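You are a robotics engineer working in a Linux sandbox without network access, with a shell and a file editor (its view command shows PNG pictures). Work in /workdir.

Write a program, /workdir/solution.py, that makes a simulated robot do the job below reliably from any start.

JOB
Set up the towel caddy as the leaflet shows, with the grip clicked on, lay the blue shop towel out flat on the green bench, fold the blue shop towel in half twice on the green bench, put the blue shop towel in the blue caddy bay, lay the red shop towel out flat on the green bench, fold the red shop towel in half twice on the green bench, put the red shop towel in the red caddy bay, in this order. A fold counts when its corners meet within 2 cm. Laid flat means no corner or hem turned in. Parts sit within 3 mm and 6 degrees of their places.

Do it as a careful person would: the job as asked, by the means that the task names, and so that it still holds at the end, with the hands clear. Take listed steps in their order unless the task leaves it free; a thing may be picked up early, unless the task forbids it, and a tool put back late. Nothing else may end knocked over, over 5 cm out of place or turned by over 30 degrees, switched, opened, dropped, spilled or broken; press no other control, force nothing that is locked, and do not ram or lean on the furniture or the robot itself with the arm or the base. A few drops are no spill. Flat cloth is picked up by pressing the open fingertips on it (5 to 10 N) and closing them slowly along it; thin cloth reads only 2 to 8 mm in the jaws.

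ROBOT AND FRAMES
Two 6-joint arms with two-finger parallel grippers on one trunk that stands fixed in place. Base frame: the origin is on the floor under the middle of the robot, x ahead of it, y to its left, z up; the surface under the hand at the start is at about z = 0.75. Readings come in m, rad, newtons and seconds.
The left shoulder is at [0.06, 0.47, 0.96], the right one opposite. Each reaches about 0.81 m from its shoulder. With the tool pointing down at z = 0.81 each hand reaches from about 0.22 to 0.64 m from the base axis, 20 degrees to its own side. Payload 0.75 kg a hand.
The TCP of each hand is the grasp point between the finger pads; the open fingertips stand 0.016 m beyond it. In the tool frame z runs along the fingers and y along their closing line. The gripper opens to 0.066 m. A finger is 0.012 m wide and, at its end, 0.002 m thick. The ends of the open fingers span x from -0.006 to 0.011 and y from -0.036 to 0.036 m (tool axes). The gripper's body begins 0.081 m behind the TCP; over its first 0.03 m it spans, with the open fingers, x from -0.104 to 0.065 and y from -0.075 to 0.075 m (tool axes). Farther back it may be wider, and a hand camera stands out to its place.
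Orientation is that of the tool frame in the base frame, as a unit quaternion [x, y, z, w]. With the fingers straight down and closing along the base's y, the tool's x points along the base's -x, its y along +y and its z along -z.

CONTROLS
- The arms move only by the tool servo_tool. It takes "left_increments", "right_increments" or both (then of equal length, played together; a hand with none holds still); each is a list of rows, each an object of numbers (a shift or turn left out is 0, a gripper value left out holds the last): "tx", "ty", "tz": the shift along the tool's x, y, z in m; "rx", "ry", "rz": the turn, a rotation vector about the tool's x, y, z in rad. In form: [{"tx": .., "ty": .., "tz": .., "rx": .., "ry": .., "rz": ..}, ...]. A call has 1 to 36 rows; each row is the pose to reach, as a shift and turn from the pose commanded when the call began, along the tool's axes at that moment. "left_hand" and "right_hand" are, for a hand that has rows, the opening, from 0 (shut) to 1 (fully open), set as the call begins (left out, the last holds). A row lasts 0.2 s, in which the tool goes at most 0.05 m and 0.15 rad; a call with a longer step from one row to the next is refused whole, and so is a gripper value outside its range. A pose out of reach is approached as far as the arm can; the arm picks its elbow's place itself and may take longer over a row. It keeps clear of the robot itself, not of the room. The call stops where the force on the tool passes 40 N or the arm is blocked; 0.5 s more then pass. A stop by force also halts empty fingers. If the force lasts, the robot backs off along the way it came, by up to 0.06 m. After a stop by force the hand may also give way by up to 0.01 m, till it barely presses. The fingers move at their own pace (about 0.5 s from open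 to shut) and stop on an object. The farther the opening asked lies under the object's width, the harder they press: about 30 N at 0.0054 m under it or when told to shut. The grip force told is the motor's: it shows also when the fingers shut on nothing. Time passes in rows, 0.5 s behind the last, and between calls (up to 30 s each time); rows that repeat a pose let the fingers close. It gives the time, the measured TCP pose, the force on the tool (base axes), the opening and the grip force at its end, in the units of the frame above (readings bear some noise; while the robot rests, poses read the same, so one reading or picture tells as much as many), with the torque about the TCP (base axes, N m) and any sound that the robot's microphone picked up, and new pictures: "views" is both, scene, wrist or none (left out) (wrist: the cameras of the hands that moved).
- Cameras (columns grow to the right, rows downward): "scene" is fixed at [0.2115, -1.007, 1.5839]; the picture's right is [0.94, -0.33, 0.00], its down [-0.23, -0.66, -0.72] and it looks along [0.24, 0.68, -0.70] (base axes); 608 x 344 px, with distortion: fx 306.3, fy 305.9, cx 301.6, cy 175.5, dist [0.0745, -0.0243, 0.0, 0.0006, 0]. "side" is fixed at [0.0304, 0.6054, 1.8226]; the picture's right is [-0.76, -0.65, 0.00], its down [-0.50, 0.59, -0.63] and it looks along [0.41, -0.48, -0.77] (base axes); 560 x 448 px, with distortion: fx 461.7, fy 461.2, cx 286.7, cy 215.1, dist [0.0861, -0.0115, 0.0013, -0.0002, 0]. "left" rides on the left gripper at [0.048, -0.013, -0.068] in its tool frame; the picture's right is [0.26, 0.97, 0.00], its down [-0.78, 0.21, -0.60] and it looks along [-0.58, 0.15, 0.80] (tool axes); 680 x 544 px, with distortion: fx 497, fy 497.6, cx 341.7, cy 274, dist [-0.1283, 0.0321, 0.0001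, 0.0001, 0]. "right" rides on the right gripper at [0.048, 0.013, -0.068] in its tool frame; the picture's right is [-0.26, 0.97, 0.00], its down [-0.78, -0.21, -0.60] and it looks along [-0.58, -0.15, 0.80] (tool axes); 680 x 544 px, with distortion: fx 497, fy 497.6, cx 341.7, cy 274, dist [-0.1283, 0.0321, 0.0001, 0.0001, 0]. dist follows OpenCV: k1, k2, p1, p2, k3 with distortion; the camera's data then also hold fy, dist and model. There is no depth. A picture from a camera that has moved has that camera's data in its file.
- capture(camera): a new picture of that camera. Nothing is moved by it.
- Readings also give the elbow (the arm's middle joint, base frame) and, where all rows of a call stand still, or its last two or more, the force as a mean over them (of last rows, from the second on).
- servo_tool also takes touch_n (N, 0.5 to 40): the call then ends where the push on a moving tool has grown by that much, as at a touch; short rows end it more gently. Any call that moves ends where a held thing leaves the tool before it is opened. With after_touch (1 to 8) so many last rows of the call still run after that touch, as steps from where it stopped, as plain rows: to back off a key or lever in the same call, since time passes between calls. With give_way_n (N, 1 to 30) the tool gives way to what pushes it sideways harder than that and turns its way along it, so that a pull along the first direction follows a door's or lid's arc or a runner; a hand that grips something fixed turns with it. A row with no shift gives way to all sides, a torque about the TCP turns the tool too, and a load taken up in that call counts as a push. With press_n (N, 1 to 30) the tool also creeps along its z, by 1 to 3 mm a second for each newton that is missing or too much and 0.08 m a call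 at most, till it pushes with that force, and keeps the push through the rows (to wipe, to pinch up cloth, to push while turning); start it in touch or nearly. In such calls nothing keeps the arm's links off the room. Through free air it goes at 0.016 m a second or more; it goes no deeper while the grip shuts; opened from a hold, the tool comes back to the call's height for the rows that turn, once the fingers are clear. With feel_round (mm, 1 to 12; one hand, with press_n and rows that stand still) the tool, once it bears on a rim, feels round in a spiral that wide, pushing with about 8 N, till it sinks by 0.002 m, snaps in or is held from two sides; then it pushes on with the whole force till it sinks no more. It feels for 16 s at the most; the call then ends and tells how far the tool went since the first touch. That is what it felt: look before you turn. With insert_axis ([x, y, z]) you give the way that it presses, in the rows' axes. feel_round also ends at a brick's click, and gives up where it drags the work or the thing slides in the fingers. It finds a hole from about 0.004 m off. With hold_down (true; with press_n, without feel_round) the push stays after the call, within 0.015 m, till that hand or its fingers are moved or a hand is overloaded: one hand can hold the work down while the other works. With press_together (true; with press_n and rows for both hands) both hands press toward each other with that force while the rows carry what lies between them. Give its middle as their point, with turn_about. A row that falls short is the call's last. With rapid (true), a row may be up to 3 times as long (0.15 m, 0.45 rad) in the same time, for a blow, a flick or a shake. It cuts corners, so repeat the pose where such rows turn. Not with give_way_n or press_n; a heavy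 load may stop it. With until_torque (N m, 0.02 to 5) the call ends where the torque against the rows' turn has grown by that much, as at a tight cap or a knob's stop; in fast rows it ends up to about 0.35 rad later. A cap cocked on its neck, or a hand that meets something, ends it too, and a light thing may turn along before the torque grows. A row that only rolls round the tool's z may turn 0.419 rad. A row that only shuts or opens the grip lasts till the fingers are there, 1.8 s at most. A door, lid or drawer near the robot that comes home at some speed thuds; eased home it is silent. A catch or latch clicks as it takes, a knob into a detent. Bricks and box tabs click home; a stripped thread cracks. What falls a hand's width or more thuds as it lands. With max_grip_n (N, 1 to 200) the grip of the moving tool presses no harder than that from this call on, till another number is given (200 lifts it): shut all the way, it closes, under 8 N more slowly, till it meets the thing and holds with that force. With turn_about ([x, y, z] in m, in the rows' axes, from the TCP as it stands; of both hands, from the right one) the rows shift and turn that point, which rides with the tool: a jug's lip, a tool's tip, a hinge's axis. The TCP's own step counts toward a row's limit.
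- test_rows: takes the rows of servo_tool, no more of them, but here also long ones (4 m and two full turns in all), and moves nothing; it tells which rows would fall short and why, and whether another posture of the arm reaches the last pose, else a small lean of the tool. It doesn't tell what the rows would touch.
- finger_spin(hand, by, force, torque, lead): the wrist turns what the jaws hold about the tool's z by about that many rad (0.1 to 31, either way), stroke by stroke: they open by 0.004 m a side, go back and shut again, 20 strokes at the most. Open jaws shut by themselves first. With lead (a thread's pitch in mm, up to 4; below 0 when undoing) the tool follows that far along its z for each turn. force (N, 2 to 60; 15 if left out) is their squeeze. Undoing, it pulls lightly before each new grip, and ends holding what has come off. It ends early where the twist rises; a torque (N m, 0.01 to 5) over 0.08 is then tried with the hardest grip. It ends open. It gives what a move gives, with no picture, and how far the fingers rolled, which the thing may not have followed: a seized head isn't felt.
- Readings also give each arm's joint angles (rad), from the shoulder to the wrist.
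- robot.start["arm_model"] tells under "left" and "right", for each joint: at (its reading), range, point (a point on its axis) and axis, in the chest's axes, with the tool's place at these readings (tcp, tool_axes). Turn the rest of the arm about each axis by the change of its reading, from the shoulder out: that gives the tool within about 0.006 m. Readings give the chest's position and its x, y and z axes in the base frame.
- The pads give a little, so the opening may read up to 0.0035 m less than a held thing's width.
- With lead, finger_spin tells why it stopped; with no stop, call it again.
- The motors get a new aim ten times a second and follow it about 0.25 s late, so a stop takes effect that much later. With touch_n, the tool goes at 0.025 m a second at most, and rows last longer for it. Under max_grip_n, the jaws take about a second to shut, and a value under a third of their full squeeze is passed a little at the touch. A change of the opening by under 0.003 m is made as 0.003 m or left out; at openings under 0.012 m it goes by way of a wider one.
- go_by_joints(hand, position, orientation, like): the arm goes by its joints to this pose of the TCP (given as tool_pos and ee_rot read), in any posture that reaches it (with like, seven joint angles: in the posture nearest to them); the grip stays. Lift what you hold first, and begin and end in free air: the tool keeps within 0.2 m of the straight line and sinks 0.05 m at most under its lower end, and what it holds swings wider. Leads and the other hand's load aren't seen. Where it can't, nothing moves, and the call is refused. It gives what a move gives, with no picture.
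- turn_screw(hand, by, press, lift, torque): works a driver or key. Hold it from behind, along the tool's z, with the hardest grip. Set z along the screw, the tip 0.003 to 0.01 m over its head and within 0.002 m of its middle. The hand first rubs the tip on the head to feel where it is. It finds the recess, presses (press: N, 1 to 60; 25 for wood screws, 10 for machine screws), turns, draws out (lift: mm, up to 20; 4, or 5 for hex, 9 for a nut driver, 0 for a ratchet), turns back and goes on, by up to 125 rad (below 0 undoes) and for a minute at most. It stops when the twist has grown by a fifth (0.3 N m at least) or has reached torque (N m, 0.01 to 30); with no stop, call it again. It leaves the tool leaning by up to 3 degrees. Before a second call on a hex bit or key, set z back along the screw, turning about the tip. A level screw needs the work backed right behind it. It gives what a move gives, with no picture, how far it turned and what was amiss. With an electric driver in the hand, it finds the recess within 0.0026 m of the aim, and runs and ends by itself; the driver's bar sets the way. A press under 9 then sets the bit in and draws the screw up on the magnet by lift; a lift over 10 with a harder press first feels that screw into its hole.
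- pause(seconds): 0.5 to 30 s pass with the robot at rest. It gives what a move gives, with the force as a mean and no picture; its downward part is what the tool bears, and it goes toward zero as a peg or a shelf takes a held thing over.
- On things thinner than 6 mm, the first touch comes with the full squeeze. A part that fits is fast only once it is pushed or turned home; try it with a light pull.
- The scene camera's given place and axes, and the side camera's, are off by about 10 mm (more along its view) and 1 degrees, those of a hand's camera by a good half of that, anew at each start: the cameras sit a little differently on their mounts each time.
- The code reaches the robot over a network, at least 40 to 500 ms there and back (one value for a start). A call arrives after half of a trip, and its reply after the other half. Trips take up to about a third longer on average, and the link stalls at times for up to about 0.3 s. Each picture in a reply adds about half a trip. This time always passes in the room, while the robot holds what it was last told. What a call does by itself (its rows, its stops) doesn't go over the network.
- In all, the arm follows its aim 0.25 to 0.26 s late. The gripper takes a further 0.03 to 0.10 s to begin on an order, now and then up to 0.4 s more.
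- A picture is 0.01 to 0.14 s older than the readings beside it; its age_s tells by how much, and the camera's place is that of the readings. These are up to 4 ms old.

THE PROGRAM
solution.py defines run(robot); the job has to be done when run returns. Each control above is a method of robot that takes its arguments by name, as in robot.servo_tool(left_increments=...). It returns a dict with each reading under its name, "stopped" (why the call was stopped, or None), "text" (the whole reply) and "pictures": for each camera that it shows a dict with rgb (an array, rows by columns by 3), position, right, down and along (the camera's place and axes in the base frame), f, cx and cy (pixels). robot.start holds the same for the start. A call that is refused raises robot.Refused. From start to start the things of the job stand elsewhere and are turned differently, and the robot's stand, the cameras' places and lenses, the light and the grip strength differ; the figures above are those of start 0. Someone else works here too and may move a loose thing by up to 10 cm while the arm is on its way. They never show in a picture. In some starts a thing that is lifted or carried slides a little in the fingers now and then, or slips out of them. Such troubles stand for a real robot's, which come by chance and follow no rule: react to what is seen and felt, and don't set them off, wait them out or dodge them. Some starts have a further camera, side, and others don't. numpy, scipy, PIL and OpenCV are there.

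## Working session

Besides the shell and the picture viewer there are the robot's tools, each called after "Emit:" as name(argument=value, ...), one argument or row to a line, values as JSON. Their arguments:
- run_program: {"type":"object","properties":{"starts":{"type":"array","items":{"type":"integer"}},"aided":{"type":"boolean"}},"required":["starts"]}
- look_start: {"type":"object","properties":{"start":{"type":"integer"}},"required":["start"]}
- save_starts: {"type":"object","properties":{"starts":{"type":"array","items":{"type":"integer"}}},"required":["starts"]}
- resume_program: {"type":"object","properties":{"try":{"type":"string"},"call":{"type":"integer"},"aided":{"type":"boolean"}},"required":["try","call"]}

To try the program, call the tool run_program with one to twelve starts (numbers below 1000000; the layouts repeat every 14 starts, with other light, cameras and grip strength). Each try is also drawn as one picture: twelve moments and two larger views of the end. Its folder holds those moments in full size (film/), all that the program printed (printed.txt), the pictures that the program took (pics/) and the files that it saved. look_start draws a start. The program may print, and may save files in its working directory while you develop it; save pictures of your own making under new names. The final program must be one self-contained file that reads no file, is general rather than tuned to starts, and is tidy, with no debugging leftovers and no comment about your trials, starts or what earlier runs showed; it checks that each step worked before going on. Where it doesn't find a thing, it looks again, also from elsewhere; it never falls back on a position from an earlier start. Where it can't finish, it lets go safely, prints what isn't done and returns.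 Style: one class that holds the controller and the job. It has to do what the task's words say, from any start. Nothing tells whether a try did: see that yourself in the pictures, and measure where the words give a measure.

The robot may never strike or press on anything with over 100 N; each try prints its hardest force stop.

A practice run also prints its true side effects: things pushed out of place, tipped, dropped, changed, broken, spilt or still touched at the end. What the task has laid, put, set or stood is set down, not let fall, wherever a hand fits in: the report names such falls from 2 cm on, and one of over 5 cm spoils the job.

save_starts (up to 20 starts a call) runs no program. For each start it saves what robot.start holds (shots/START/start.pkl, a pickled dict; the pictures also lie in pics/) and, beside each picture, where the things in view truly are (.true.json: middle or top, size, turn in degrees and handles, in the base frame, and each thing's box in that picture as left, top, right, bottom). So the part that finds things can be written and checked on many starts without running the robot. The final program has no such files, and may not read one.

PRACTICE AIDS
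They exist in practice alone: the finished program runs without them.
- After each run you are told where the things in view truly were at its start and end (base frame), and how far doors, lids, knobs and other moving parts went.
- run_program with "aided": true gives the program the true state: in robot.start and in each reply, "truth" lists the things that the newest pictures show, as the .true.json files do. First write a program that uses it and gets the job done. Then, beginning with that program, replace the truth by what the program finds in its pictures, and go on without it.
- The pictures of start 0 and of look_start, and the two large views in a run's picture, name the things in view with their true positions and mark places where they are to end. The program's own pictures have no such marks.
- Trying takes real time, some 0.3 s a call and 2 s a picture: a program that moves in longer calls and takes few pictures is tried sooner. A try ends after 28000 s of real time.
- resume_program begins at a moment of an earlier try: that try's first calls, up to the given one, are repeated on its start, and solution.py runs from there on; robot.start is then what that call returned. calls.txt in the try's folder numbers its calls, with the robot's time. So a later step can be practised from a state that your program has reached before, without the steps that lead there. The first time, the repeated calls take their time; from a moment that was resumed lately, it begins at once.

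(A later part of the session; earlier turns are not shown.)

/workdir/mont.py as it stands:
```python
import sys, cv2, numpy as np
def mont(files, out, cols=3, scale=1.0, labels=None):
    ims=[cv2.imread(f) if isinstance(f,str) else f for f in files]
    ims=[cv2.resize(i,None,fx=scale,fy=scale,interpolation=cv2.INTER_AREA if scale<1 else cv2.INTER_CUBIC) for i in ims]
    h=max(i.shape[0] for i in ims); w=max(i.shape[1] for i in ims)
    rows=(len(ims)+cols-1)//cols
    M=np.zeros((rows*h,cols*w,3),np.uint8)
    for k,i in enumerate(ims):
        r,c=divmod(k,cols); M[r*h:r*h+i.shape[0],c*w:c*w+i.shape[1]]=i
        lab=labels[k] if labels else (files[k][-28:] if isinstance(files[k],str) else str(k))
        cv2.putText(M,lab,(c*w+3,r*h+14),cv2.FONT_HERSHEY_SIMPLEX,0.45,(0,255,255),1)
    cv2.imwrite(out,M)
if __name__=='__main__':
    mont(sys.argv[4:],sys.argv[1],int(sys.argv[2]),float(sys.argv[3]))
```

```bash
cd /workdir; python3 an9.py 072; python3 an8.py 072 | head -60; cat rm.py; ls runs | tail -15
```

```text
161   ! [134 228s] ASSEMBLY FAILED the red clip does not go into its place
161   ! [329 535s] TOWEL FAILED blue the blue towel is not folded and stowed
161 bluepinFalse,nip15,stow0 st N001
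162   ! [392 695s] TOWEL FAILED blue the blue towel is not folded and stowed
162 bluepinTrue,nip10,stow1 st N0011 f1 5 9 plumb [11,1,15,34] F2 [2,19,-7][-48,-37,10]z[7,1,10,11] =60
163 bluepinFalse,nip15,stow1 st N001122 f1 11 4 plumb [34,21,31,31] F2 [14,10,9][-9,2,-2]z[1,1,1,4] =17 BAY [-7,-10,-16][4,12,10]z[7,10,8,10] =19
163 redpinTrue,nip10,stow0 st N001122 f1 5 7 plumb [32,30,29,33] F2 [2,3,2][-3,-5,-4]z[1,2,3,14] =14 BAY [-2,-3,-9][0,-5,1]z[7,9,11,22] =18
164 bluepinTrue,nip10,stow0 st N001122 f1 4 6 plumb [28,14,28,33] F2 [16,3,3][-9,7,7]z[2,3,2,11] =22 BAY [2,-9,-19][-6,6,11]z[11,12,12,19] =28
164 redpinFalse,nip15,stow0 st NNN001122 f1 14 2 plumb [31,29,31,50] F2 [9,14,6][11,15,23]z[2,3,7,1] =24 BAY [3,3,-11][13,18,35]z[9,13,17,7] =37
165   ! [714 1028s] TOWEL FAILED red the red towel is not folded and stowed
165 bluepinFalse,nip15,stow0 st NN001122 f1 3 3 plumb [33,31,28,29] F2 [12,11,19][-2,-6,-9]z[2,2,4,6] =21 BAY [-3,0,6][2,-8,-12]z[10,11,11,13] =17
165 redpinTrue,nip10,stow1 st N0011
166   ! [611 1100s] TOWEL FAILED red the red towel is not folded and stowed
166 bluepinTrue,nip10,stow1 st N001122 f1 7 6 plumb [29,25,27,30] F2 [5,7,6][0,-2,-1]z[1,2,3,10] =11 BAY [-4,-2,-1][4,2,1]z[7,7,8,16] =10
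166 redpinFalse,nip15,stow1 st NNNNN
167 bluepinFalse,nip15,stow1 st N001122 f1 4 7 plumb [28,26,26,31] F2 [5,8,8][-1,-4,-5]z[1,2,3,11] =14 BAY [-4,0,-1][5,0,0]z[8,9,10,17] =10
167 redpinTrue,nip10,stow0 st N001122 f1 9 10 plumb [61,50,46,61] F2 [11,19,11][-3,-6,-3]z[4,1,1,15] =20 BAY [2,2,-14][0,0,2]z[8,9,11,24] =22
168 bluepinTrue,nip10,stow0 st N001122 f1 8 9 plumb [31,29,30,37] F2 [4,10,4][1,-7,-4]z[4,6,4,13] =12 BAY [-14,-11,-36][3,-4,5]z[11,12,12,22] =38
168 redpinFalse,nip15,stow0 st N001122 f1 12 9 plumb [19,1,26,36] F2 [19,-7,-11][-15,-10,-6]z[4,1,6,17] =35 BAY [10,-28,-32][0,1,0]z[7,7,9,21] =44
169   ! [385 664s] TOWEL FAILED blue the blue towel is not folded and stowed
169 bluepinFalse,nip15,stow0 st N0011 f1 5 6 plumb [33,37,29,42] F2 [2,19,13][2,-22,-16]z[4,6,1,12] =30
170 bluepinTrue,nip10,stow1 st N001122 f1 9 4 plumb [32,27,29,31] F2 [5,6,3][0,-2,-8]z[1,2,4,6] =10 BAY [-1,0,-10][4,2,0]z[7,9,10,12] =11
170 redpinFalse,nip15,stow1 st N001122 f1 5 8 plumb [37,29,29,34] F2 [12,13,13][-4,-8,-8]z[1,1,2,12] =19 BAY [-11,-9,-23][3,-3,6]z[9,9,9,21] =27
171   ! [169 324s] ASSEMBLY FAILED the divider is not in its place
171 bluepinFalse,nip15,stow1 st N001122 f1 4 2 plumb [15,11,11,26] F2 [7,8,-7][-2,-16,-3]z[2,4,4,6] =20 BAY [-5,-18,-33][0,-3,-5]z[27,34,31,46] =38
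171 redpinTrue,nip10,stow0 st N001122 f1 20 11 plumb [34,28,26,35] F2 [18,23,15][13,6,10]z[1,2,2,20] =26 BAY [9,9,-1][-6,-8,-20]z[17,32,32,51] =39
172   ! [463 680s] TOWEL FAILED blue the blue towel is not folded and stowed
172 bluepinTrue,nip10,stow0 st N0011 f1 6 7 plumb [38,1,1,42] F2 [74,60,15][-97,-69,-7]z[9,1,1,8] =122
163 b 1 fold [14,10,9] staged [12,10,8] scoop [13,10,5] on rim [1,-5,-3]z[2,18] in bay [-8,-12,-18]z[8,13] end [-7,-10,-16] [139,126,128,151] w ['0.0035']  0.0037]]
163 r 0 fold [2,3,2] staged [2,3,2] scoop [1,2,-9] on rim [2,2,-3]z[1,8] in bay [-2,-3,-14]z[7,24] end [-2,-3,-9] [133,137,128,143] w ['0.0073']  0.0075]]
164 b 0 fold [16,3,3] staged [14,4,4] scoop [13,4,2] on rim [13,3,3]z[3,12] in bay [1,-10,-21]z[12,20] end [2,-9,-19] [143,134,133,144] w ['0.003']  0.0065]]
164 r 0 fold [9,14,6] staged [11,17,11] scoop [11,18,10] on rim [11,16,0]z[1,1] in bay [3,3,-11]z[9,7] end [3,3,-11] [135,131,139,158] w ['0.003']  0.0078]]
165 b 0 fold [12,11,19] staged [12,10,17] scoop [14,13,19] on rim [7,7,15]z[1,1] in bay [-3,0,7]z[10,14] end [-3,0,6] [152,124,135,139] w ['0.0035']  0.0035]]
166 b 1 fold [5,7,6] staged [5,7,6] scoop [5,7,6] on rim [5,9,12]z[2,2] in bay [-4,-2,0]z[7,17] end [-4,-2,-1] [133,141,134,138] w ['0.0053']  0.0067]]
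167 b 1 fold [5,8,8] staged [5,7,7] scoop [5,8,8] on rim [7,10,16]z[3,3] in bay [-4,0,0]z[8,18] end [-4,0,-1] [136,141,128,140] w ['0.0049']  0.0068]]
167 r 0 fold [11,19,11] staged [11,18,11] scoop [11,17,0] on rim [9,13,-2]z[2,14] in bay [2,2,-15]z[8,23] end [2,2,-14] [139,137,135,135] w ['0.0031']  0.0031]]
168 b 0 fold [4,10,4] staged [4,12,5] scoop [5,13,3] on rim [1,9,-10]z[3,9] in bay [-14,-11,-37]z[11,23] end [-14,-11,-36] [135,144,143,135] w ['0.0069']  0.0069]]
168 r 0 fold [19,-7,-11] staged [21,-4,-9] scoop [22,-5,-13] on rim [24,-7,-1]z[1,23] in bay [9,-30,-41]z[7,25] end [10,-28,-32] [140,151,137,143] w ['0.0063']  0.0072]]
170 b 1 fold [5,6,3] staged [5,6,3] scoop [5,6,0] on rim [7,8,4]z[3,7] in bay [-2,-1,-12]z[7,13] end [-1,0,-10] [136,139,134,138] w ['0.0075']  0.0081]]
170 r 1 fold [12,13,13] staged [12,13,13] scoop [11,12,9] on rim [4,5,-2]z[1,11] in bay [-11,-9,-24]z[9,21] end [-11,-9,-23] [141,143,128,141] w ['0.0041']  0.0067]]
171 b 1 fold [7,8,-7] staged [8,10,-6] scoop [9,11,-6] on rim [7,-2,-23]z[2,12] in bay [-6,-20,-37]z[25,47] end [-5,-18,-33] [149,127,136,112] w ['0.0031']  0.0034]]
171 r 0 fold [18,23,15] staged [19,23,15] scoop [17,22,1] on rim [18,22,1]z[1,13] in bay [10,10,-8]z[17,53] end [9,9,-1] [135,132,130,120] w ['0.004']  0.0043]]
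# montage of one colour's states: rm.py RUN colour first count [starts]
import sys,glob,re
from mont import mont
import numpy as np
run,col,a,n=sys.argv[1],sys.argv[2],int(sys.argv[3]),int(sys.argv[4]); F=[];L=[]
D=[d for d in sorted(glob.glob(f'runs/{run}*'),key=lambda d:int(d.split('start')[1])) if len(sys.argv)<6 or d.split('start')[1] in sys.argv[5].split(',')]
for d in D:
    N=[int(re.match(r'\[(\d+)',l)[1]) for l in open(d+'/log.txt') if 'SEEN '+col in l][a:a+n]
    for k in range(n):
        F.append(f'{d}/o_{N[k]:03d}.png' if k<len(N) else np.zeros((400,400,3),np.uint8)); L.append(f"{d.split('start')[1]} {N[k] if k<len(N) else ''}")
cols=n*max(1,6//n); mont(F,'v/a.png',cols,min(1,1600/400/cols),L)
069_start160
070_start0
071_start4
072_start161
072_start162
072_start163
072_start164
072_start165
072_start166
072_start167
072_start168
072_start169
072_start170
072_start171
072_start172
```

```bash
cd /workdir; for s in 168 170 164 166; do grep -n "TRUE scooped\|TRUE on rim\|TRUE in bay\|SEEN" runs/072_start$s/log.txt | grep -A3 -B1 scooped | cut -c1-260 | head -12; echo; done; ls runs/072_start168 | head -50; ls runs/072_start168/pics | wc -l; cat mont.py
```

```text
134:[406 644s] SEEN blue area 0.255 sides [144, 142, 137, 136] curl [3, 7, 5, 2] bend [2, 1, 2, 2] TRUE [[[223, -116, 6], [230, -108, 4], [228, -115, 13], [224, -120, 4]], 0.26, 0.766, 'maxd', 13]
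140:[420 662s] TRUE scooped [[224, -114, 5], [231, -106, 4], [231, -116, 15], [225, -119, 3]] 0.22 0.782 maxd 15
141:[422 665s] TRUE on rim [[233, -236, 4], [240, -228, 3], [232, -247, 9], [234, -237, 3]] 0.18 0.841 maxd 21
142:[424 668s] TRUE in bay [[242, -327, 12], [249, -324, 12], [241, -350, 23], [245, -313, 11]] 0.24 0.789 maxd 39
144:[431 678s] SEEN blue area 0.253 sides [135, 144, 143, 135] curl [1, 7, 4, 4] bend [2, 4, 2, 3] TRUE [[[242, -326, 12], [249, -323, 12], [240, -348, 22], [245, -312, 11]], 0.26, 0.786, 'maxd', 38]
--
231:[686 1082s] SEEN red area 0.282 sides [147, 154, 137, 151] curl [11, 7, 1, 4] bend [1, 7, 2, 7] TRUE [[[423, -85, 1], [424, -110, 6], [423, -115, 17], [414, -106, 4]], 0.28, 0.773, 'maxd', 34]
237:[700 1100s] TRUE scooped [[429, -84, 1], [429, -111, 6], [428, -119, 19], [419, -106, 4]] 0.22 0.794 maxd 39
238:[702 1103s] TRUE on rim [[408, -221, 1], [414, -252, 9], [417, -246, 23], [408, -245, 1]] 0.19 0.847 maxd 34
239:[704 1107s] TRUE in bay [[418, -312, 7], [421, -351, 9], [422, -362, 25], [419, -321, 7]] 0.23 0.803 maxd 53
241:[711 1117s] SEEN red area 0.267 sides [140, 151, 137, 143] curl [6, 3, 6, -3] bend [3, 5, 4, 1] TRUE [[[419, -307, 7], [418, -345, 9], [419, -349, 21], [419, -317, 7]], 0.28, 0.779, 'maxd', 44]

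134:[402 591s] SEEN blue area 0.256 sides [143, 139, 139, 138] curl [2, 5, 2, 2] bend [1, 1, 1, 1] TRUE [[[288, -80, 2], [290, -79, 4], [296, -82, 6], [288, -85, 1]], 0.26, 0.764, 'maxd', 10]
140:[416 608s] TRUE scooped [[289, -80, 2], [291, -79, 4], [300, -85, 8], [288, -85, 1]] 0.21 0.78 maxd 14
141:[418 610s] TRUE on rim [[272, -229, 1], [274, -228, 1], [280, -232, 7], [274, -236, 3]] 0.12 0.865 maxd 10
142:[420 614s] TRUE in bay [[265, -302, 9], [267, -301, 10], [272, -312, 13], [269, -300, 7]] 0.22 0.789 maxd 14
144:[427 623s] SEEN blue area 0.243 sides [136, 139, 134, 138] curl [2, 3, 1, 2] bend [2, 3, 1, 1] TRUE [[[265, -300, 9], [267, -299, 10], [269, -309, 12], [269, -299, 7]], 0.26, 0.778, 'maxd', 11]
--
236:[702 1019s] SEEN red area 0.258 sides [139, 138, 139, 145] curl [3, 4, 2, 3] bend [2, 3, 2, 1] TRUE [[[477, -100, 1], [481, -99, 3], [481, -99, 12], [475, -112, 1]], 0.26, 0.767, 'maxd', 18]
242:[716 1035s] TRUE scooped [[482, -101, 1], [486, -100, 3], [486, -103, 13], [479, -112, 2]] 0.22 0.781 maxd 16
243:[718 1038s] TRUE on rim [[469, -246, 1], [473, -245, 1], [467, -252, 11], [467, -250, 1]] 0.13 0.868 maxd 14
244:[720 1042s] TRUE in bay [[461, -319, 9], [467, -317, 9], [459, -332, 21], [464, -308, 9]] 0.23 0.793 maxd 27
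246:[727 1051s] SEEN red area 0.248 sides [141, 143, 128, 141] curl [6, 5, 4, 3] bend [4, 5, 5, 1] TRUE [[[461, -318, 9], [467, -316, 9], [458, -330, 21], [464, -307, 9]], 0.26, 0.786, 'maxd', 27]

137:[404 582s] SEEN blue area 0.261 sides [150, 137, 132, 149] curl [10, 5, 10, 5] bend [1, 1, 7, 8] TRUE [[[334, -78, 3], [316, -88, 2], [316, -88, 11], [322, -92, 2]], 0.27, 0.774, 'maxd', 22]
143:[418 597s] TRUE scooped [[338, -76, 3], [320, -85, 3], [320, -87, 11], [326, -89, 2]] 0.22 0.785 maxd 23
144:[420 600s] TRUE on rim [[310, -190, 3], [294, -200, 5], [293, -200, 12], [297, -203, 3]] 0.17 0.846 maxd 22
145:[422 602s] TRUE in bay [[281, -286, 13], [269, -297, 13], [265, -308, 20], [275, -287, 12]] 0.22 0.796 maxd 28
147:[429 611s] SEEN blue area 0.25 sides [143, 134, 133, 144] curl [8, 2, 9, 3] bend [2, 1, 5, 1] TRUE [[[281, -285, 12], [269, -296, 12], [264, -306, 19], [275, -287, 11]], 0.26, 0.784, 'maxd', 28]
--
250:[723 1057s] SEEN red area 0.265 sides [145, 136, 140, 150] curl [6, 7, 1, 10] bend [4, 2, 7, 1] TRUE [[[501, -133, 1], [523, -144, 1], [514, -133, 3], [510, -127, 7]], 0.27, 0.783, 'maxd', 25]
256:[737 1072s] TRUE scooped [[501, -138, 1], [523, -148, 1], [514, -137, 1], [509, -130, 6]] 0.22 0.791 maxd 24
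257:[739 1075s] TRUE on rim [[471, -259, 1], [503, -259, 1], [493, -248, 1], [489, -243, 5]] 0.18 0.852 maxd 32
258:[741 1078s] TRUE in bay [[450, -356, 7], [480, -345, 9], [468, -342, 13], [463, -342, 17]] 0.22 0.805 maxd 32
260:[748 1088s] SEEN red area 0.253 sides [135, 131, 139, 158] curl [8, 6, 0, 9] bend [10, 4, 3, 9] TRUE [[[446, -355, 7], [481, -344, 9], [468, -341, 13], [463, -341, 17]], 0.26, 0.786, 'maxd', 37]

135:[406 726s] SEEN blue area 0.255 sides [139, 138, 140, 141] curl [4, 3, 2, 4] bend [1, 2, 1, 1] TRUE [[[259, -102, 2], [261, -100, 3], [260, -101, 10], [259, -107, 1]], 0.27, 0.763, 'maxd', 11]
141:[420 745s] TRUE scooped [[261, -98, 2], [263, -96, 3], [262, -97, 10], [261, -103, 1]] 0.21 0.779 maxd 11
142:[422 749s] TRUE on rim [[243, -248, 1], [245, -244, 1], [244, -241, 2], [245, -253, 2]] 0.12 0.863 maxd 12
143:[424 753s] TRUE in bay [[238, -323, 8], [240, -321, 9], [241, -319, 17], [242, -319, 7]] 0.21 0.788 maxd 10
145:[431 764s] SEEN blue area 0.244 sides [133, 141, 134, 138] curl [2, 4, 2, 2] bend [2, 4, 1, 1] TRUE [[[238, -322, 7], [240, -320, 8], [241, -319, 16], [242, -318, 7]], 0.25, 0.777, 'maxd', 10]

blue_165.pkl
blue_219.pkl
blue_309.pkl
blue_335.pkl
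blue_350.pkl
blue_390.pkl
blue_406.pkl
blue_clip.pkl
cal.pkl
calls.txt
divider.pkl
film
film.png
grip.pkl
log.txt
o_165.png
o_183.png
o_219.png
o_241.png
o_263.png
o_287.png
o_309.png
o_335.png
o_350.png
o_390.png
o_406.png
o_431.png
o_444.png
o_458.png
o_476.png
o_494.png
o_526.png
o_548.png
o_570.png
o_593.png
o_619.png
o_634.png
o_670.png
o_686.png
o_711.png
pics
printed.txt
red_444.pkl
red_526.pkl
red_593.pkl
red_619.pkl
red_634.pkl
red_670.pkl
red_686.pkl
red_clip.pkl
356
import sys, cv2, numpy as np
def mont(files, out, cols=3, scale=1.0, labels=None):
    ims=[cv2.imread(f) if isinstance(f,str) else f for f in files]
    ims=[cv2.resize(i,None,fx=scale,fy=scale,interpolation=cv2.INTER_AREA if scale<1 else cv2.INTER_CUBIC) for i in ims]
    h=max(i.shape[0] for i in ims); w=max(i.shape[1] for i in ims)
    rows=(len(ims)+cols-1)//cols
    M=np.zeros((rows*h,cols*w,3),np.uint8)
    for k,i in enumerate(ims):
        r,c=divmod(k,cols); M[r*h:r*h+i.shape[0],c*w:c*w+i.shape[1]]=i
        lab=labels[k] if labels else (files[k][-28:] if isinstance(files[k],str) else str(k))
        cv2.putText(M,lab,(c*w+3,r*h+14),cv2.FONT_HERSHEY_SIMPLEX,0.45,(0,255,255),1)
    cv2.imwrite(out,M)
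if __name__=='__main__':
    mont(sys.argv[4:],sys.argv[1],int(sys.argv[2]),float(sys.argv[3]))
```

```bash
cd /workdir; ls runs/072_start168/pics | sed -n '150,215p' | tr '\n' ' '; echo; ls runs/072_start170/pics | grep -E "^(41[0-9]|42[0-9]|71[0-9]|72[0-9])" | tr '\n' ' '
```

```text
355_left.png 356_right.json 356_right.png 360_side.json 360_side.png 363_side.json 363_side.png 373_right.json 373_right.png 376_left.json 376_left.png 378_left.json 378_left.png 381_left.json 381_left.png 389_right.json 389_right.png 392_left.json 392_left.png 394_left.json 394_left.png 398_left.json 398_left.png 399_right.json 399_right.png 404_right.json 404_right.png 416_side.json 416_side.png 417_right.json 417_right.png 420_side.json 420_side.png 423_side.json 423_side.png 431_right.json 431_right.png 434_left.json 434_left.png 436_left.json 436_left.png 439_right.json 439_right.png 442_right.json 442_right.png 448_right.json 448_right.png 450_right.json 450_right.png 453_right.json 453_right.png 455_right.json 455_right.png 458_right.json 458_right.png 467_side.json 467_side.png 469_side.json 469_side.png 471_side.json 471_side.png 476_right.json 476_right.png 479_right.json 479_right.png 482_left.json 
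412_side.json 412_side.png 413_right.json 413_right.png 416_side.json 416_side.png 419_side.json 419_side.png 427_right.json 427_right.png 710_left.json 710_left.png 711_right.json 711_right.png 715_right.json 715_right.png 723_side.json 723_side.png 724_right.json 724_right.png 727_side.json 727_side.png 
```

```bash
cd /workdir; grep -n "" runs/072_start168/calls.txt | sed -n '410,436p' | cut -c1-140; python3 - <<'E'
import glob,os
print([os.path.basename(f) for f in sorted(glob.glob('runs/072_start168/pics/*.png'))][80:125])
E
```

```text
410:410 650.1 s servo_tool
411:411 650.3 s capture
412:412 651.8 s servo_tool
413:413 653.7 s servo_tool
414:414 655.2 s servo_tool
415:415 656.6 s servo_tool
416:416 658.2 s servo_tool
417:417 659.1 s servo_tool
418:418 660.5 s servo_tool
419:419 661.6 s servo_tool
420:420 661.8 s capture
421:421 664.8 s servo_tool
422:422 665.0 s capture
423:423 668.0 s servo_tool
424:424 668.2 s capture
425:425 669.6 s servo_tool
426:426 670.8 s servo_tool
427:427 672.8 s servo_tool
428:428 674.6 s go_by_joints
429:429 674.8 s capture
430:430 677.9 s go_by_joints
431:431 678.0 s capture
432:432 680.7 s go_by_joints
433:433 683.2 s go_by_joints
434:434 683.4 s capture
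435:435 687.7 s go_by_joints
436:436 687.9 s capture
['378_left.png', '381_left.png', '389_right.png', '392_left.png', '394_left.png', '398_left.png', '399_right.png', '404_right.png', '416_side.png', '417_right.png', '420_side.png', '423_side.png', '431_right.png', '434_left.png', '436_left.png', '439_right.png', '442_right.png', '448_right.png', '450_right.png', '453_right.png', '455_right.png', '458_right.png', '467_side.png', '469_side.png', '471_side.png', '476_right.png', '479_right.png', '482_left.png', '484_left.png', '486_left.png', '488_left.png', '490_left.png', '492_left.png', '495_left.png', '503_left.png', '505_left.png', '507_left.png', '510_left.png', '520_right.png', '523_left.png', '525_left.png', '530_right.png', '539_right.png', '542_left.png', '544_left.png']
```

```bash
cd /workdir; python3 - <<'E'
from mont import mont
import cv2
d='runs/072_start168/pics/'
import glob
F=[d+f for f in ['467_side.png','469_side.png','471_side.png','476_right.png','479_right.png']]
ims=[cv2.imread(f) for f in F]
print([i.shape for i in ims])
ims=[cv2.resize(i[100:340,280:560],None,fx=2.3,fy=2.3,interpolation=cv2.INTER_CUBIC) for i in ims[:3]]+ims[3:]
mont(ims,'v/a.png',3,0.9,F)
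E
```

```text
[(448, 560, 3), (448, 560, 3), (448, 560, 3), (544, 680, 3), (544, 680, 3)]
```

View /workdir/v/a.png

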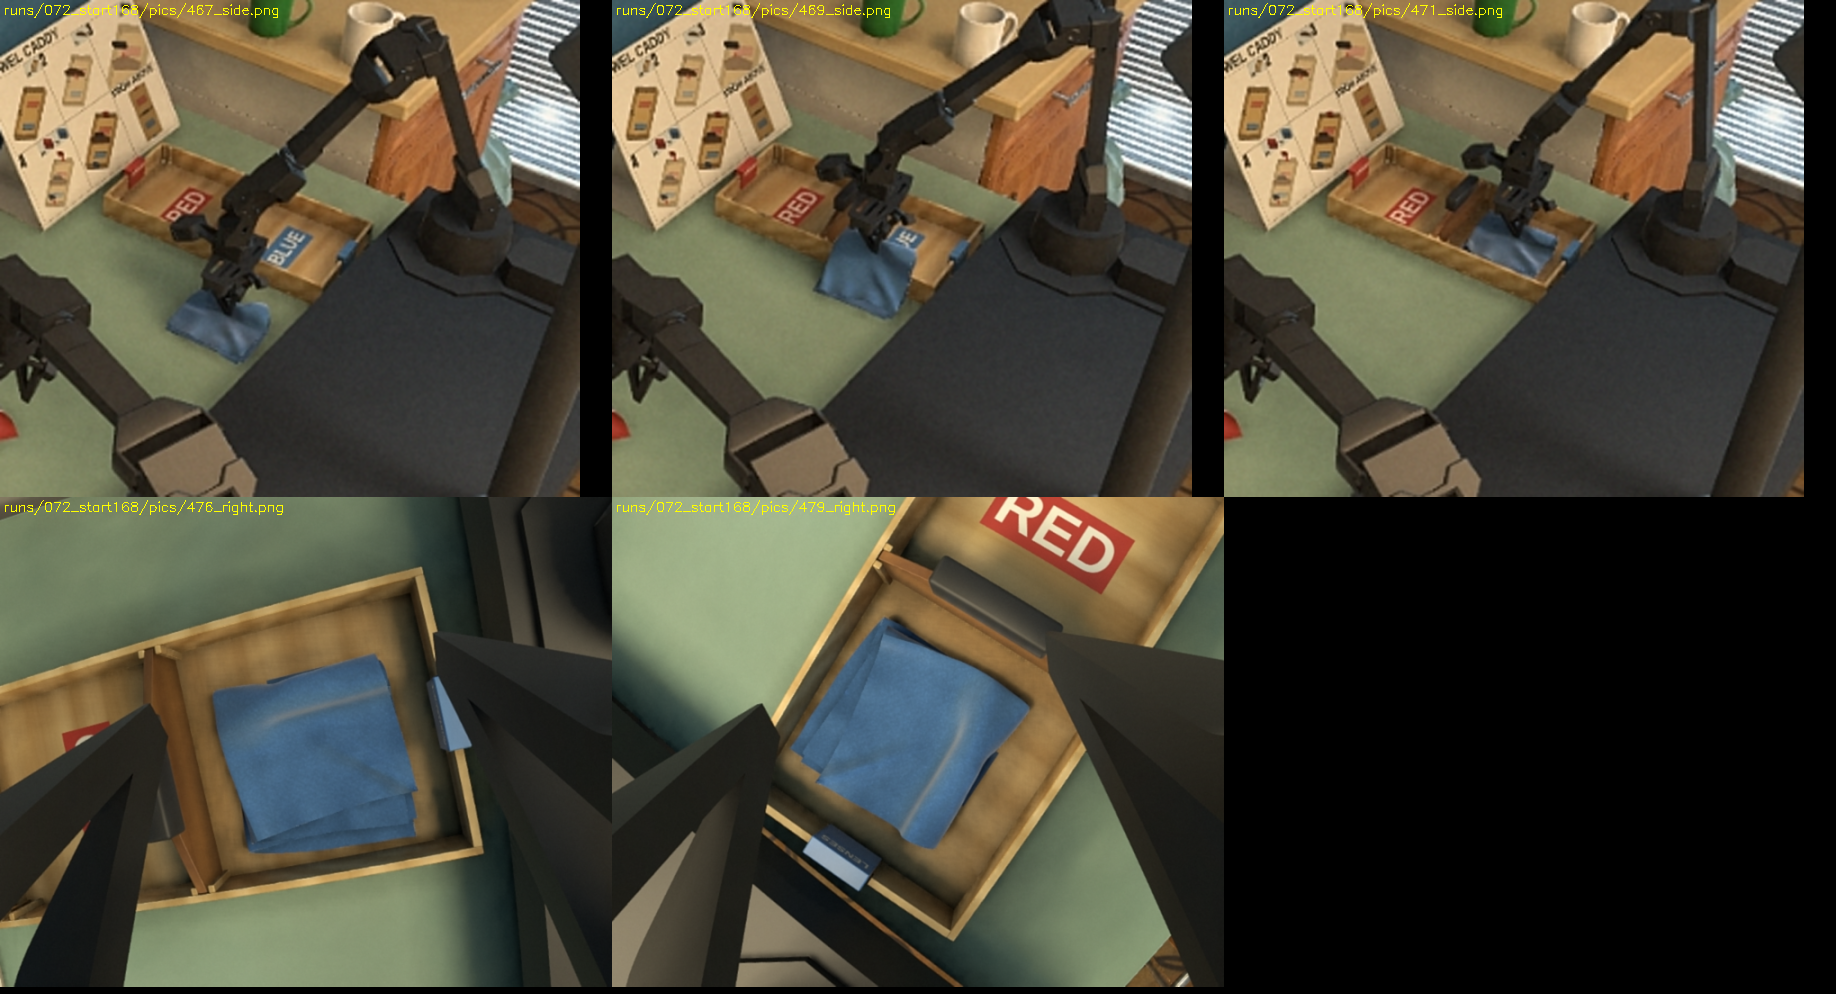

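```bash
cd /workdir; sed -n '1,200p' runs/072_start161/log.txt | grep -n -A60 "saved grip" | cut -c1-200 | head -70
```

```text
27:[87 140s] saved grip call 87 05:38:13
28-[91 143s] red clip find [0.77, 0.94, 0.52, 0.44, 0.51, 0.39]
29-[91 143s] red clip best [[-41.6, -0.1, 5.9], [-0.0, -0.0, 0.1]]
30-[94 147s] hover [0.99, 99, [[-41.3, -0.3, 5.9], [-0.0, -0.0, 0.1]]]
31-[97 152s] shut 0.0488 [[-41.4, -0.2, 4.9], [0.0, -0.1, 0.2]]
32-[100 155s] held 1.0 [0.379, 0.00585, -0.325, -0.00309, 0.00399, -0.0192]
33-[100 155s] track False [0.0, 0.0, 0.0, 0.0, 0.0, 0.0]
34-[103 164s] MISS None {'right': [2.0, 1.0, 7.0]}
35-[103 164s] entered None 7.1 [4.0, 0.0, 15.5] 0.0488
36-[106 168s] held 1.0 [-0.0282, 0.0026, -0.123, 0.00601, -0.385, -0.0221]
37-[106 168s] track False [0.0, 0.0, 0.0, 0.0, 0.0, 0.0]
38-[109 177s] MISS None {'right': [2.0, 1.0, 7.0]}
39-[109 177s] entered None 7.2 [-1.4, -0.3, 14.0] 0.0488
40-[112 180s] held 1.0 [-0.052, 0.0036, -0.129, 0.00553, 0.45, -0.0235]
41-[112 180s] track True [0.416, -0.681, 0.0, 0.0, 0.0, -1.7]
42-[115 189s] MISS None {'right': [2.0, 1.0, 7.0]}
43-[115 189s] entered None 7.3 [2.5, 0.2, 14.4] 0.0488
44-[118 193s] held 1.0 [-0.038, 0.0029, -0.125, 0.00597, 0.349, -0.0235]
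45-[118 193s] track True [-0.0167, -0.105, 0.0, 0.0, 0.0, 0.624]
46-[121 202s] MISS None {'right': [1.0, 0.0, 7.0]}
47-[121 202s] entered None 7.3 [7.5, 0.3, 15.6] 0.0488
48-[124 206s] held 1.0 [-0.0379, 0.00315, -0.122, 0.00412, 0.177, -0.0247]
49-[124 206s] track True [-0.0852, -0.195, 0.0, 0.0, 0.0, -0.228]
50-[127 214s] MISS None {'right': [2.0, 1.0, 7.0]}
51-[127 214s] entered None 7.2 [1.1, -0.7, 14.6] 0.0488
52-[130 218s] held 1.0 [-0.0522, 0.00349, -0.124, 0.00466, 0.621, -0.0245]
53-[130 218s] track False [0.0, 0.0, 0.0, 0.0, 0.0, 0.0]
54-[133 227s] MISS None {'right': [2.0, -0.0, 7.0]}
55-[133 227s] entered None 7.3 [6.8, -0.7, 14.9] 0.0488
56-[134 228s] ASSEMBLY FAILED the red clip does not go into its place
57-[134 228s] VARIANT blue {'pin': False, 'nip': 15, 'stow': 0}
58-[147 250s] SEEN blue area 0.237 sides [217, 132, 253, 31] curl [-4, -1, 48, -3] bend [7, 1, 36, 2] TRUE [[[320, 310, 1], [263, 245, 1], [245, 111, 1], [380, 222, 1]], 0.24, 0.808, 'maxd', 213]
59-[147 250s] STATE blue None
60-[147 250s] saved blue_147 call 147 05:40:49
61-[147 250s] pairs [[2.4, [0.379, 0.215], [0.247, 0.109]], [4.9, [0.261, 0.32], [0.247, 0.109]], [6.0, [0.261, 0.32], [0.379, 0.215]]]
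62-[150 254s] unmoved 5125 0.0 12 0.0
63-[155 260s] slide left 13 51.3 0.0 0.00285
64-[160] TEXT ['heard: thud']
65-[166 280s] SEEN blue area 0.259 sides [49, 232, 119, 247] curl [3, -8, 3, 25] bend [8, 11, 2, 40] TRUE [[[305, 85, 1], [337, -16, 1], [432, -113, 1], [445, 63, 1]], 0.27, 0.788, 'maxd', 235]
66-[166 280s] pairs [[1.4, [0.446, 0.0568], [0.435, -0.115]], [2.2, [0.446, 0.0568], [0.478, -0.0616]]]
67-[170 287s] unmoved 2355 0.0 2891 0.0
68-[171 287s] unmoved 2069 0.0 3433 0.0
69-[174 292s] pinched [[[0.871, -1.1, 0.835], 0.0017, 0.4], [[0.266, -1.1, 0.694], 0.0015, 0.45]]
70-[177 297s] taut 80.4 80.6
71-[178 298s] taut 86.4 87.5
72-[179 299s] taut 92.4 93.1
73-[180 301s] taut 98.4 99.1
74-[181 302s] taut 104.4 105.2
75-[182 303s] taut 110.4 110.1
76-[183 304s] taut 116.4 116.4
77-[184 305s] taut 122.4 122.8
78-[185 306s] taut 126.0 125.1
79-[186 308s] hanging 126.0 [0.0017, 0.0017]
80-[199 331s] SEEN blue area 0.935 sides [273, 259, 267, 271] curl [2, 5, 1, 2] bend [2, 4, 2, 1] TRUE [[[286, 140, 2], [291, -127, 6], [549, -141, 5], [554, 130, 7]], 0.94, 0.771, 'maxd', 385]
81-[199 331s] STATE blue 0
82-[199 331s] saved blue_199 call 199 05:44:09
83-[199 331s] skew -6.0
84-[199 331s] smooth [0.35, 0.2]
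85-[203 339s] unmoved 4630 0.0 680 0.0
86-[204 339s] unmoved 4740 0.0 523 0.0
87-[212 350s] swept [[[2.6, -0.834, 1.2], 0.0642], [[2.1, 1.1, 1.7], 0.064]]
```

```bash
cd /workdir; sed -n '1,60p' runs/072_start171/log.txt | cut -c1-200; ls runs/072_start171/pics | grep png | sed -n '18,40p' | tr '\n' ' '; echo;  ls runs/072_start161/pics | grep png | sed -n '28,60p' | tr '\n' ' '
```

```text
[0 0s] TUNE {'bites': [0.04, 0.055], 'seed': [0.035, 0.017], 'pin': False, 'nip': 10, 'stow': 0, 'insets': [0.02, 0.02], 'way': 1, 'lean': 1.0, 'shift': 0.0, 'scoop': 0.054, 'tilt': 0.05, 'force': 4, 
[33 71s] calibration 15 [287, 175, 202, 178, 162, 172, 188, 209, 237, 81, 158, 270, 75, 235, 155] 11 [0.882, 0.767, 1.1, 1.6, 0.655, 1.0, 1.4, 1.3, 1.2, 0.757, 0.557, 0.794, 0.663, 0.975, 0.58]
[33 71s] saved cal call 33 05:36:52
[37 78s] divider find [0.13, None, 0.73, None, 0.15, None, 0.74, None]
[37 78s] divider best [[191.0, -0.1, 5.8], [0.0, -0.2, 0.0]]
[43 89s] shut 0.0071 [[190.7, -1.4, 5.5], [-0.1, -0.0, -0.1]]
[46 93s] held 0.433 [0.00208, 0.328, 0.024, 4.4, -0.0037, -0.0122]
[46 93s] track False [0.0, 0.0, 0.0, 0.0, 0.0, 0.0]
[49 102s] entered None -1.6 [3.0, -1.1, -6.8] 0.0071
[50 106s] entered None -0.907 [0.5, 2.0, 7.5] 0.0071
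[51 108s] MISS None {'right': [3.0, 3.0, 14.0]}
[52 109s] press 4 [0.7, 1.1, 71.0] [-5.7, 1.1, 9.6]
[59 120s] seated divider 1.0 [0.33, 71] [-0.0924, -3.4, 0.254, 25.6, 3.3, -2.1]
[65 130s] shut 0.0071 [[-0.9, -0.4, 10.3], [-0.3, 0.0, 0.0]]
[68 134s] held 0.0551 [-0.0, -0.0, -0.00246, -0.447, -0.0, 0.00172]
[68 134s] track False [0.0, 0.0, 0.0, 0.0, 0.0, 0.0]
[71 143s] entered None -3.9 [2.0, -0.1, -7.5] 0.0071
[72 147s] entered None -2.7 [3.5, 0.8, 5.1] 0.0071
[74 150s] press 4 [0.2, 0.2, 60.1] [2.9, 3.2, 19.3]
[81 160s] seated divider 1.0 [0.245, 53] [-0.0797, -2.6, -0.358, 33.6, 2.9, -3.3]
[87 171s] shut 0.0071 [[-1.8, 0.8, 9.4], [0.1, -0.2, 0.4]]
[90 174s] held 0.0315 [0.000917, 0.0, 0.034, 1.5, 0.0, -0.00561]
[90 174s] track False [0.0, 0.0, 0.0, 0.0, 0.0, 0.0]
[93 183s] entered None -3.7 [0.7, -0.8, -8.5] 0.0071
[94 188s] entered None -1.6 [4.6, 0.7, 5.7] 0.0071
[96 191s] press 4 [0.9, -0.4, 59.7] [2.4, -2.1, 21.4]
[103 201s] seated divider 1.0 [0.253, 55] [-0.00844, -3.1, -0.515, 61.1, 0.0623, -1.3]
[109 212s] shut 0.0071 [[-0.1, 0.8, 10.5], [0.1, 0.1, 0.1]]
[112 215s] held 0.0394 [0.0, -0.0, 0.0157, 0.504, 0.0, -0.00193]
[112 215s] track False [0.0, 0.0, 0.0, 0.0, 0.0, 0.0]
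[115 224s] entered None -4.3 [-1.7, -1.9, -7.9] 0.0071
[116 228s] entered None -1.5 [2.2, -0.3, 6.3] 0.0071
[118 232s] press 4 [0.0, 0.4, 59.5] [3.8, 0.0, 18.3]
[125 243s] seated divider 1.0 [0.312, 67] [-0.0224, -3.5, -0.2, 29.8, 1.6, -2.0]
[131 253s] shut 0.0071 [[-0.9, -0.8, 11.0], [0.1, 0.1, -0.1]]
[134 257s] held 0.0551 [0.000595, -0.0, 0.0217, 0.892, 0.0, -0.00343]
[134 257s] track False [0.0, 0.0, 0.0, 0.0, 0.0, 0.0]
[137 265s] entered None -4.7 [0.0, 0.1, -9.3] 0.0071
[138 270s] entered None -3.4 [3.7, 0.8, 4.2] 0.0071
[140 273s] press 4 [-0.5, -1.0, 60.5] [-13.0, -2.8, 14.1]
[147 284s] seated divider 1.0 [0.33, 71] [-0.0481, -3.6, -0.287, 27.9, 2.3, -2.2]
[153 294s] shut 0.0071 [[-0.7, 0.1, 10.4], [-0.2, 0.0, 0.2]]
[156 297s] held 0.0394 [0.0, -0.0, 0.00287, -0.109, 0.0, 0.0]
[156 297s] track False [0.0, 0.0, 0.0, 0.0, 0.0, 0.0]
[159 306s] entered None -4.2 [-0.3, -0.4, -9.4] 0.0071
[160 310s] entered None -2.2 [2.2, -0.3, 6.1] 0.0071
[162 314s] press 4 [0.3, 0.2, 59.8] [8.0, 2.6, 19.7]
[169 324s] seated divider 1.0 [0.348, 75] [-0.0492, -3.7, -0.596, 17.5, 1.9, -1.8]
[169 324s] ASSEMBLY FAILED the divider is not in its place
[169 324s] VARIANT blue {'pin': False, 'nip': 15, 'stow': 1}
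[182 350s] SEEN blue area 0.237 sides [218, 129, 252, 33] curl [-4, -1, 45, -2] bend [7, 1, 37, 2] TRUE [[[320, 310, 1], [263, 245, 1], [245, 111, 1], [380, 222, 1]], 0.24, 0.808, 'maxd', 213]
[182 350s] STATE blue None
[182 350s] saved blue_182 call 182 05:42:27
[182 350s] pairs [[2.5, [0.38, 0.223], [0.248, 0.115]], [4.4, [0.259, 0.326], [0.248, 0.115]], [5.7, [0.259, 0.326], [0.38, 0.223]]]
[185 355s] unmoved 5180 0.0 20 0.0
[190 362s] slide left 13 50.5 0.0 0.00296
[200 384s] SEEN blue area 0.256 sides [45, 230, 119, 252] curl [-3, -8, 1, 32] bend [9, 11, 1, 41] TRUE [[[308, 78, 1], [337, -21, 2], [428, -121, 1], [445, 54, 1]], 0.27, 0.788, 'maxd', 232]
[200 384s] pairs [[-0.0646, [0.448, 0.0551], [0.433, -0.115]], [2.4, [0.448, 0.0551], [0.476, -0.0716]], [3.1, [0.448, 0.0551], [0.392, -0.071]]]
[204 392s] unmoved 2367 0.0 3037 0.0
[205 392s] unmoved 2123 0.0 3497 0.0
037_left.png 040_left.png 045_right.png 047_right.png 051_right.png 059_right.png 075_right.png 079_right.png 087_right.png 103_right.png 106_right.png 113_right.png 129_right.png 132_right.png 139_right.png 154_right.png 157_right.png 164_right.png 178_right.png 182_right.png 188_right.png 203_right.png 206_left.png 
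089_right.png 107_right.png 109_right.png 111_right.png 114_right.png 121_right.png 129_right.png 136_right.png 143_right.png 150_right.png 157_right.png 165_left.png 167_left.png 170_left.png 172_left.png 174_left.png 176_left.png 180_left.png 192_right.png 195_left.png 197_left.png 202_left.png 203_right.png 228_right.png 231_left.png 233_left.png 238_left.png 239_right.png 252_right.png 255_left.png 257_left.png 261_left.png 262_right.png 
```

```bash
cd /workdir; python3 - <<'E'
from mont import mont
d='runs/072_start171/pics/'; e='runs/072_start161/pics/'
F=[d+f for f in ['045_right.png','059_right.png','075_right.png','087_right.png','103_right.png','203_right.png']]+[e+f for f in ['109_right.png','114_right.png','121_right.png']]
mont(F,'v/a.png',3,0.85,[f[-26:] for f in F])
E
```

```text
(no output)
```

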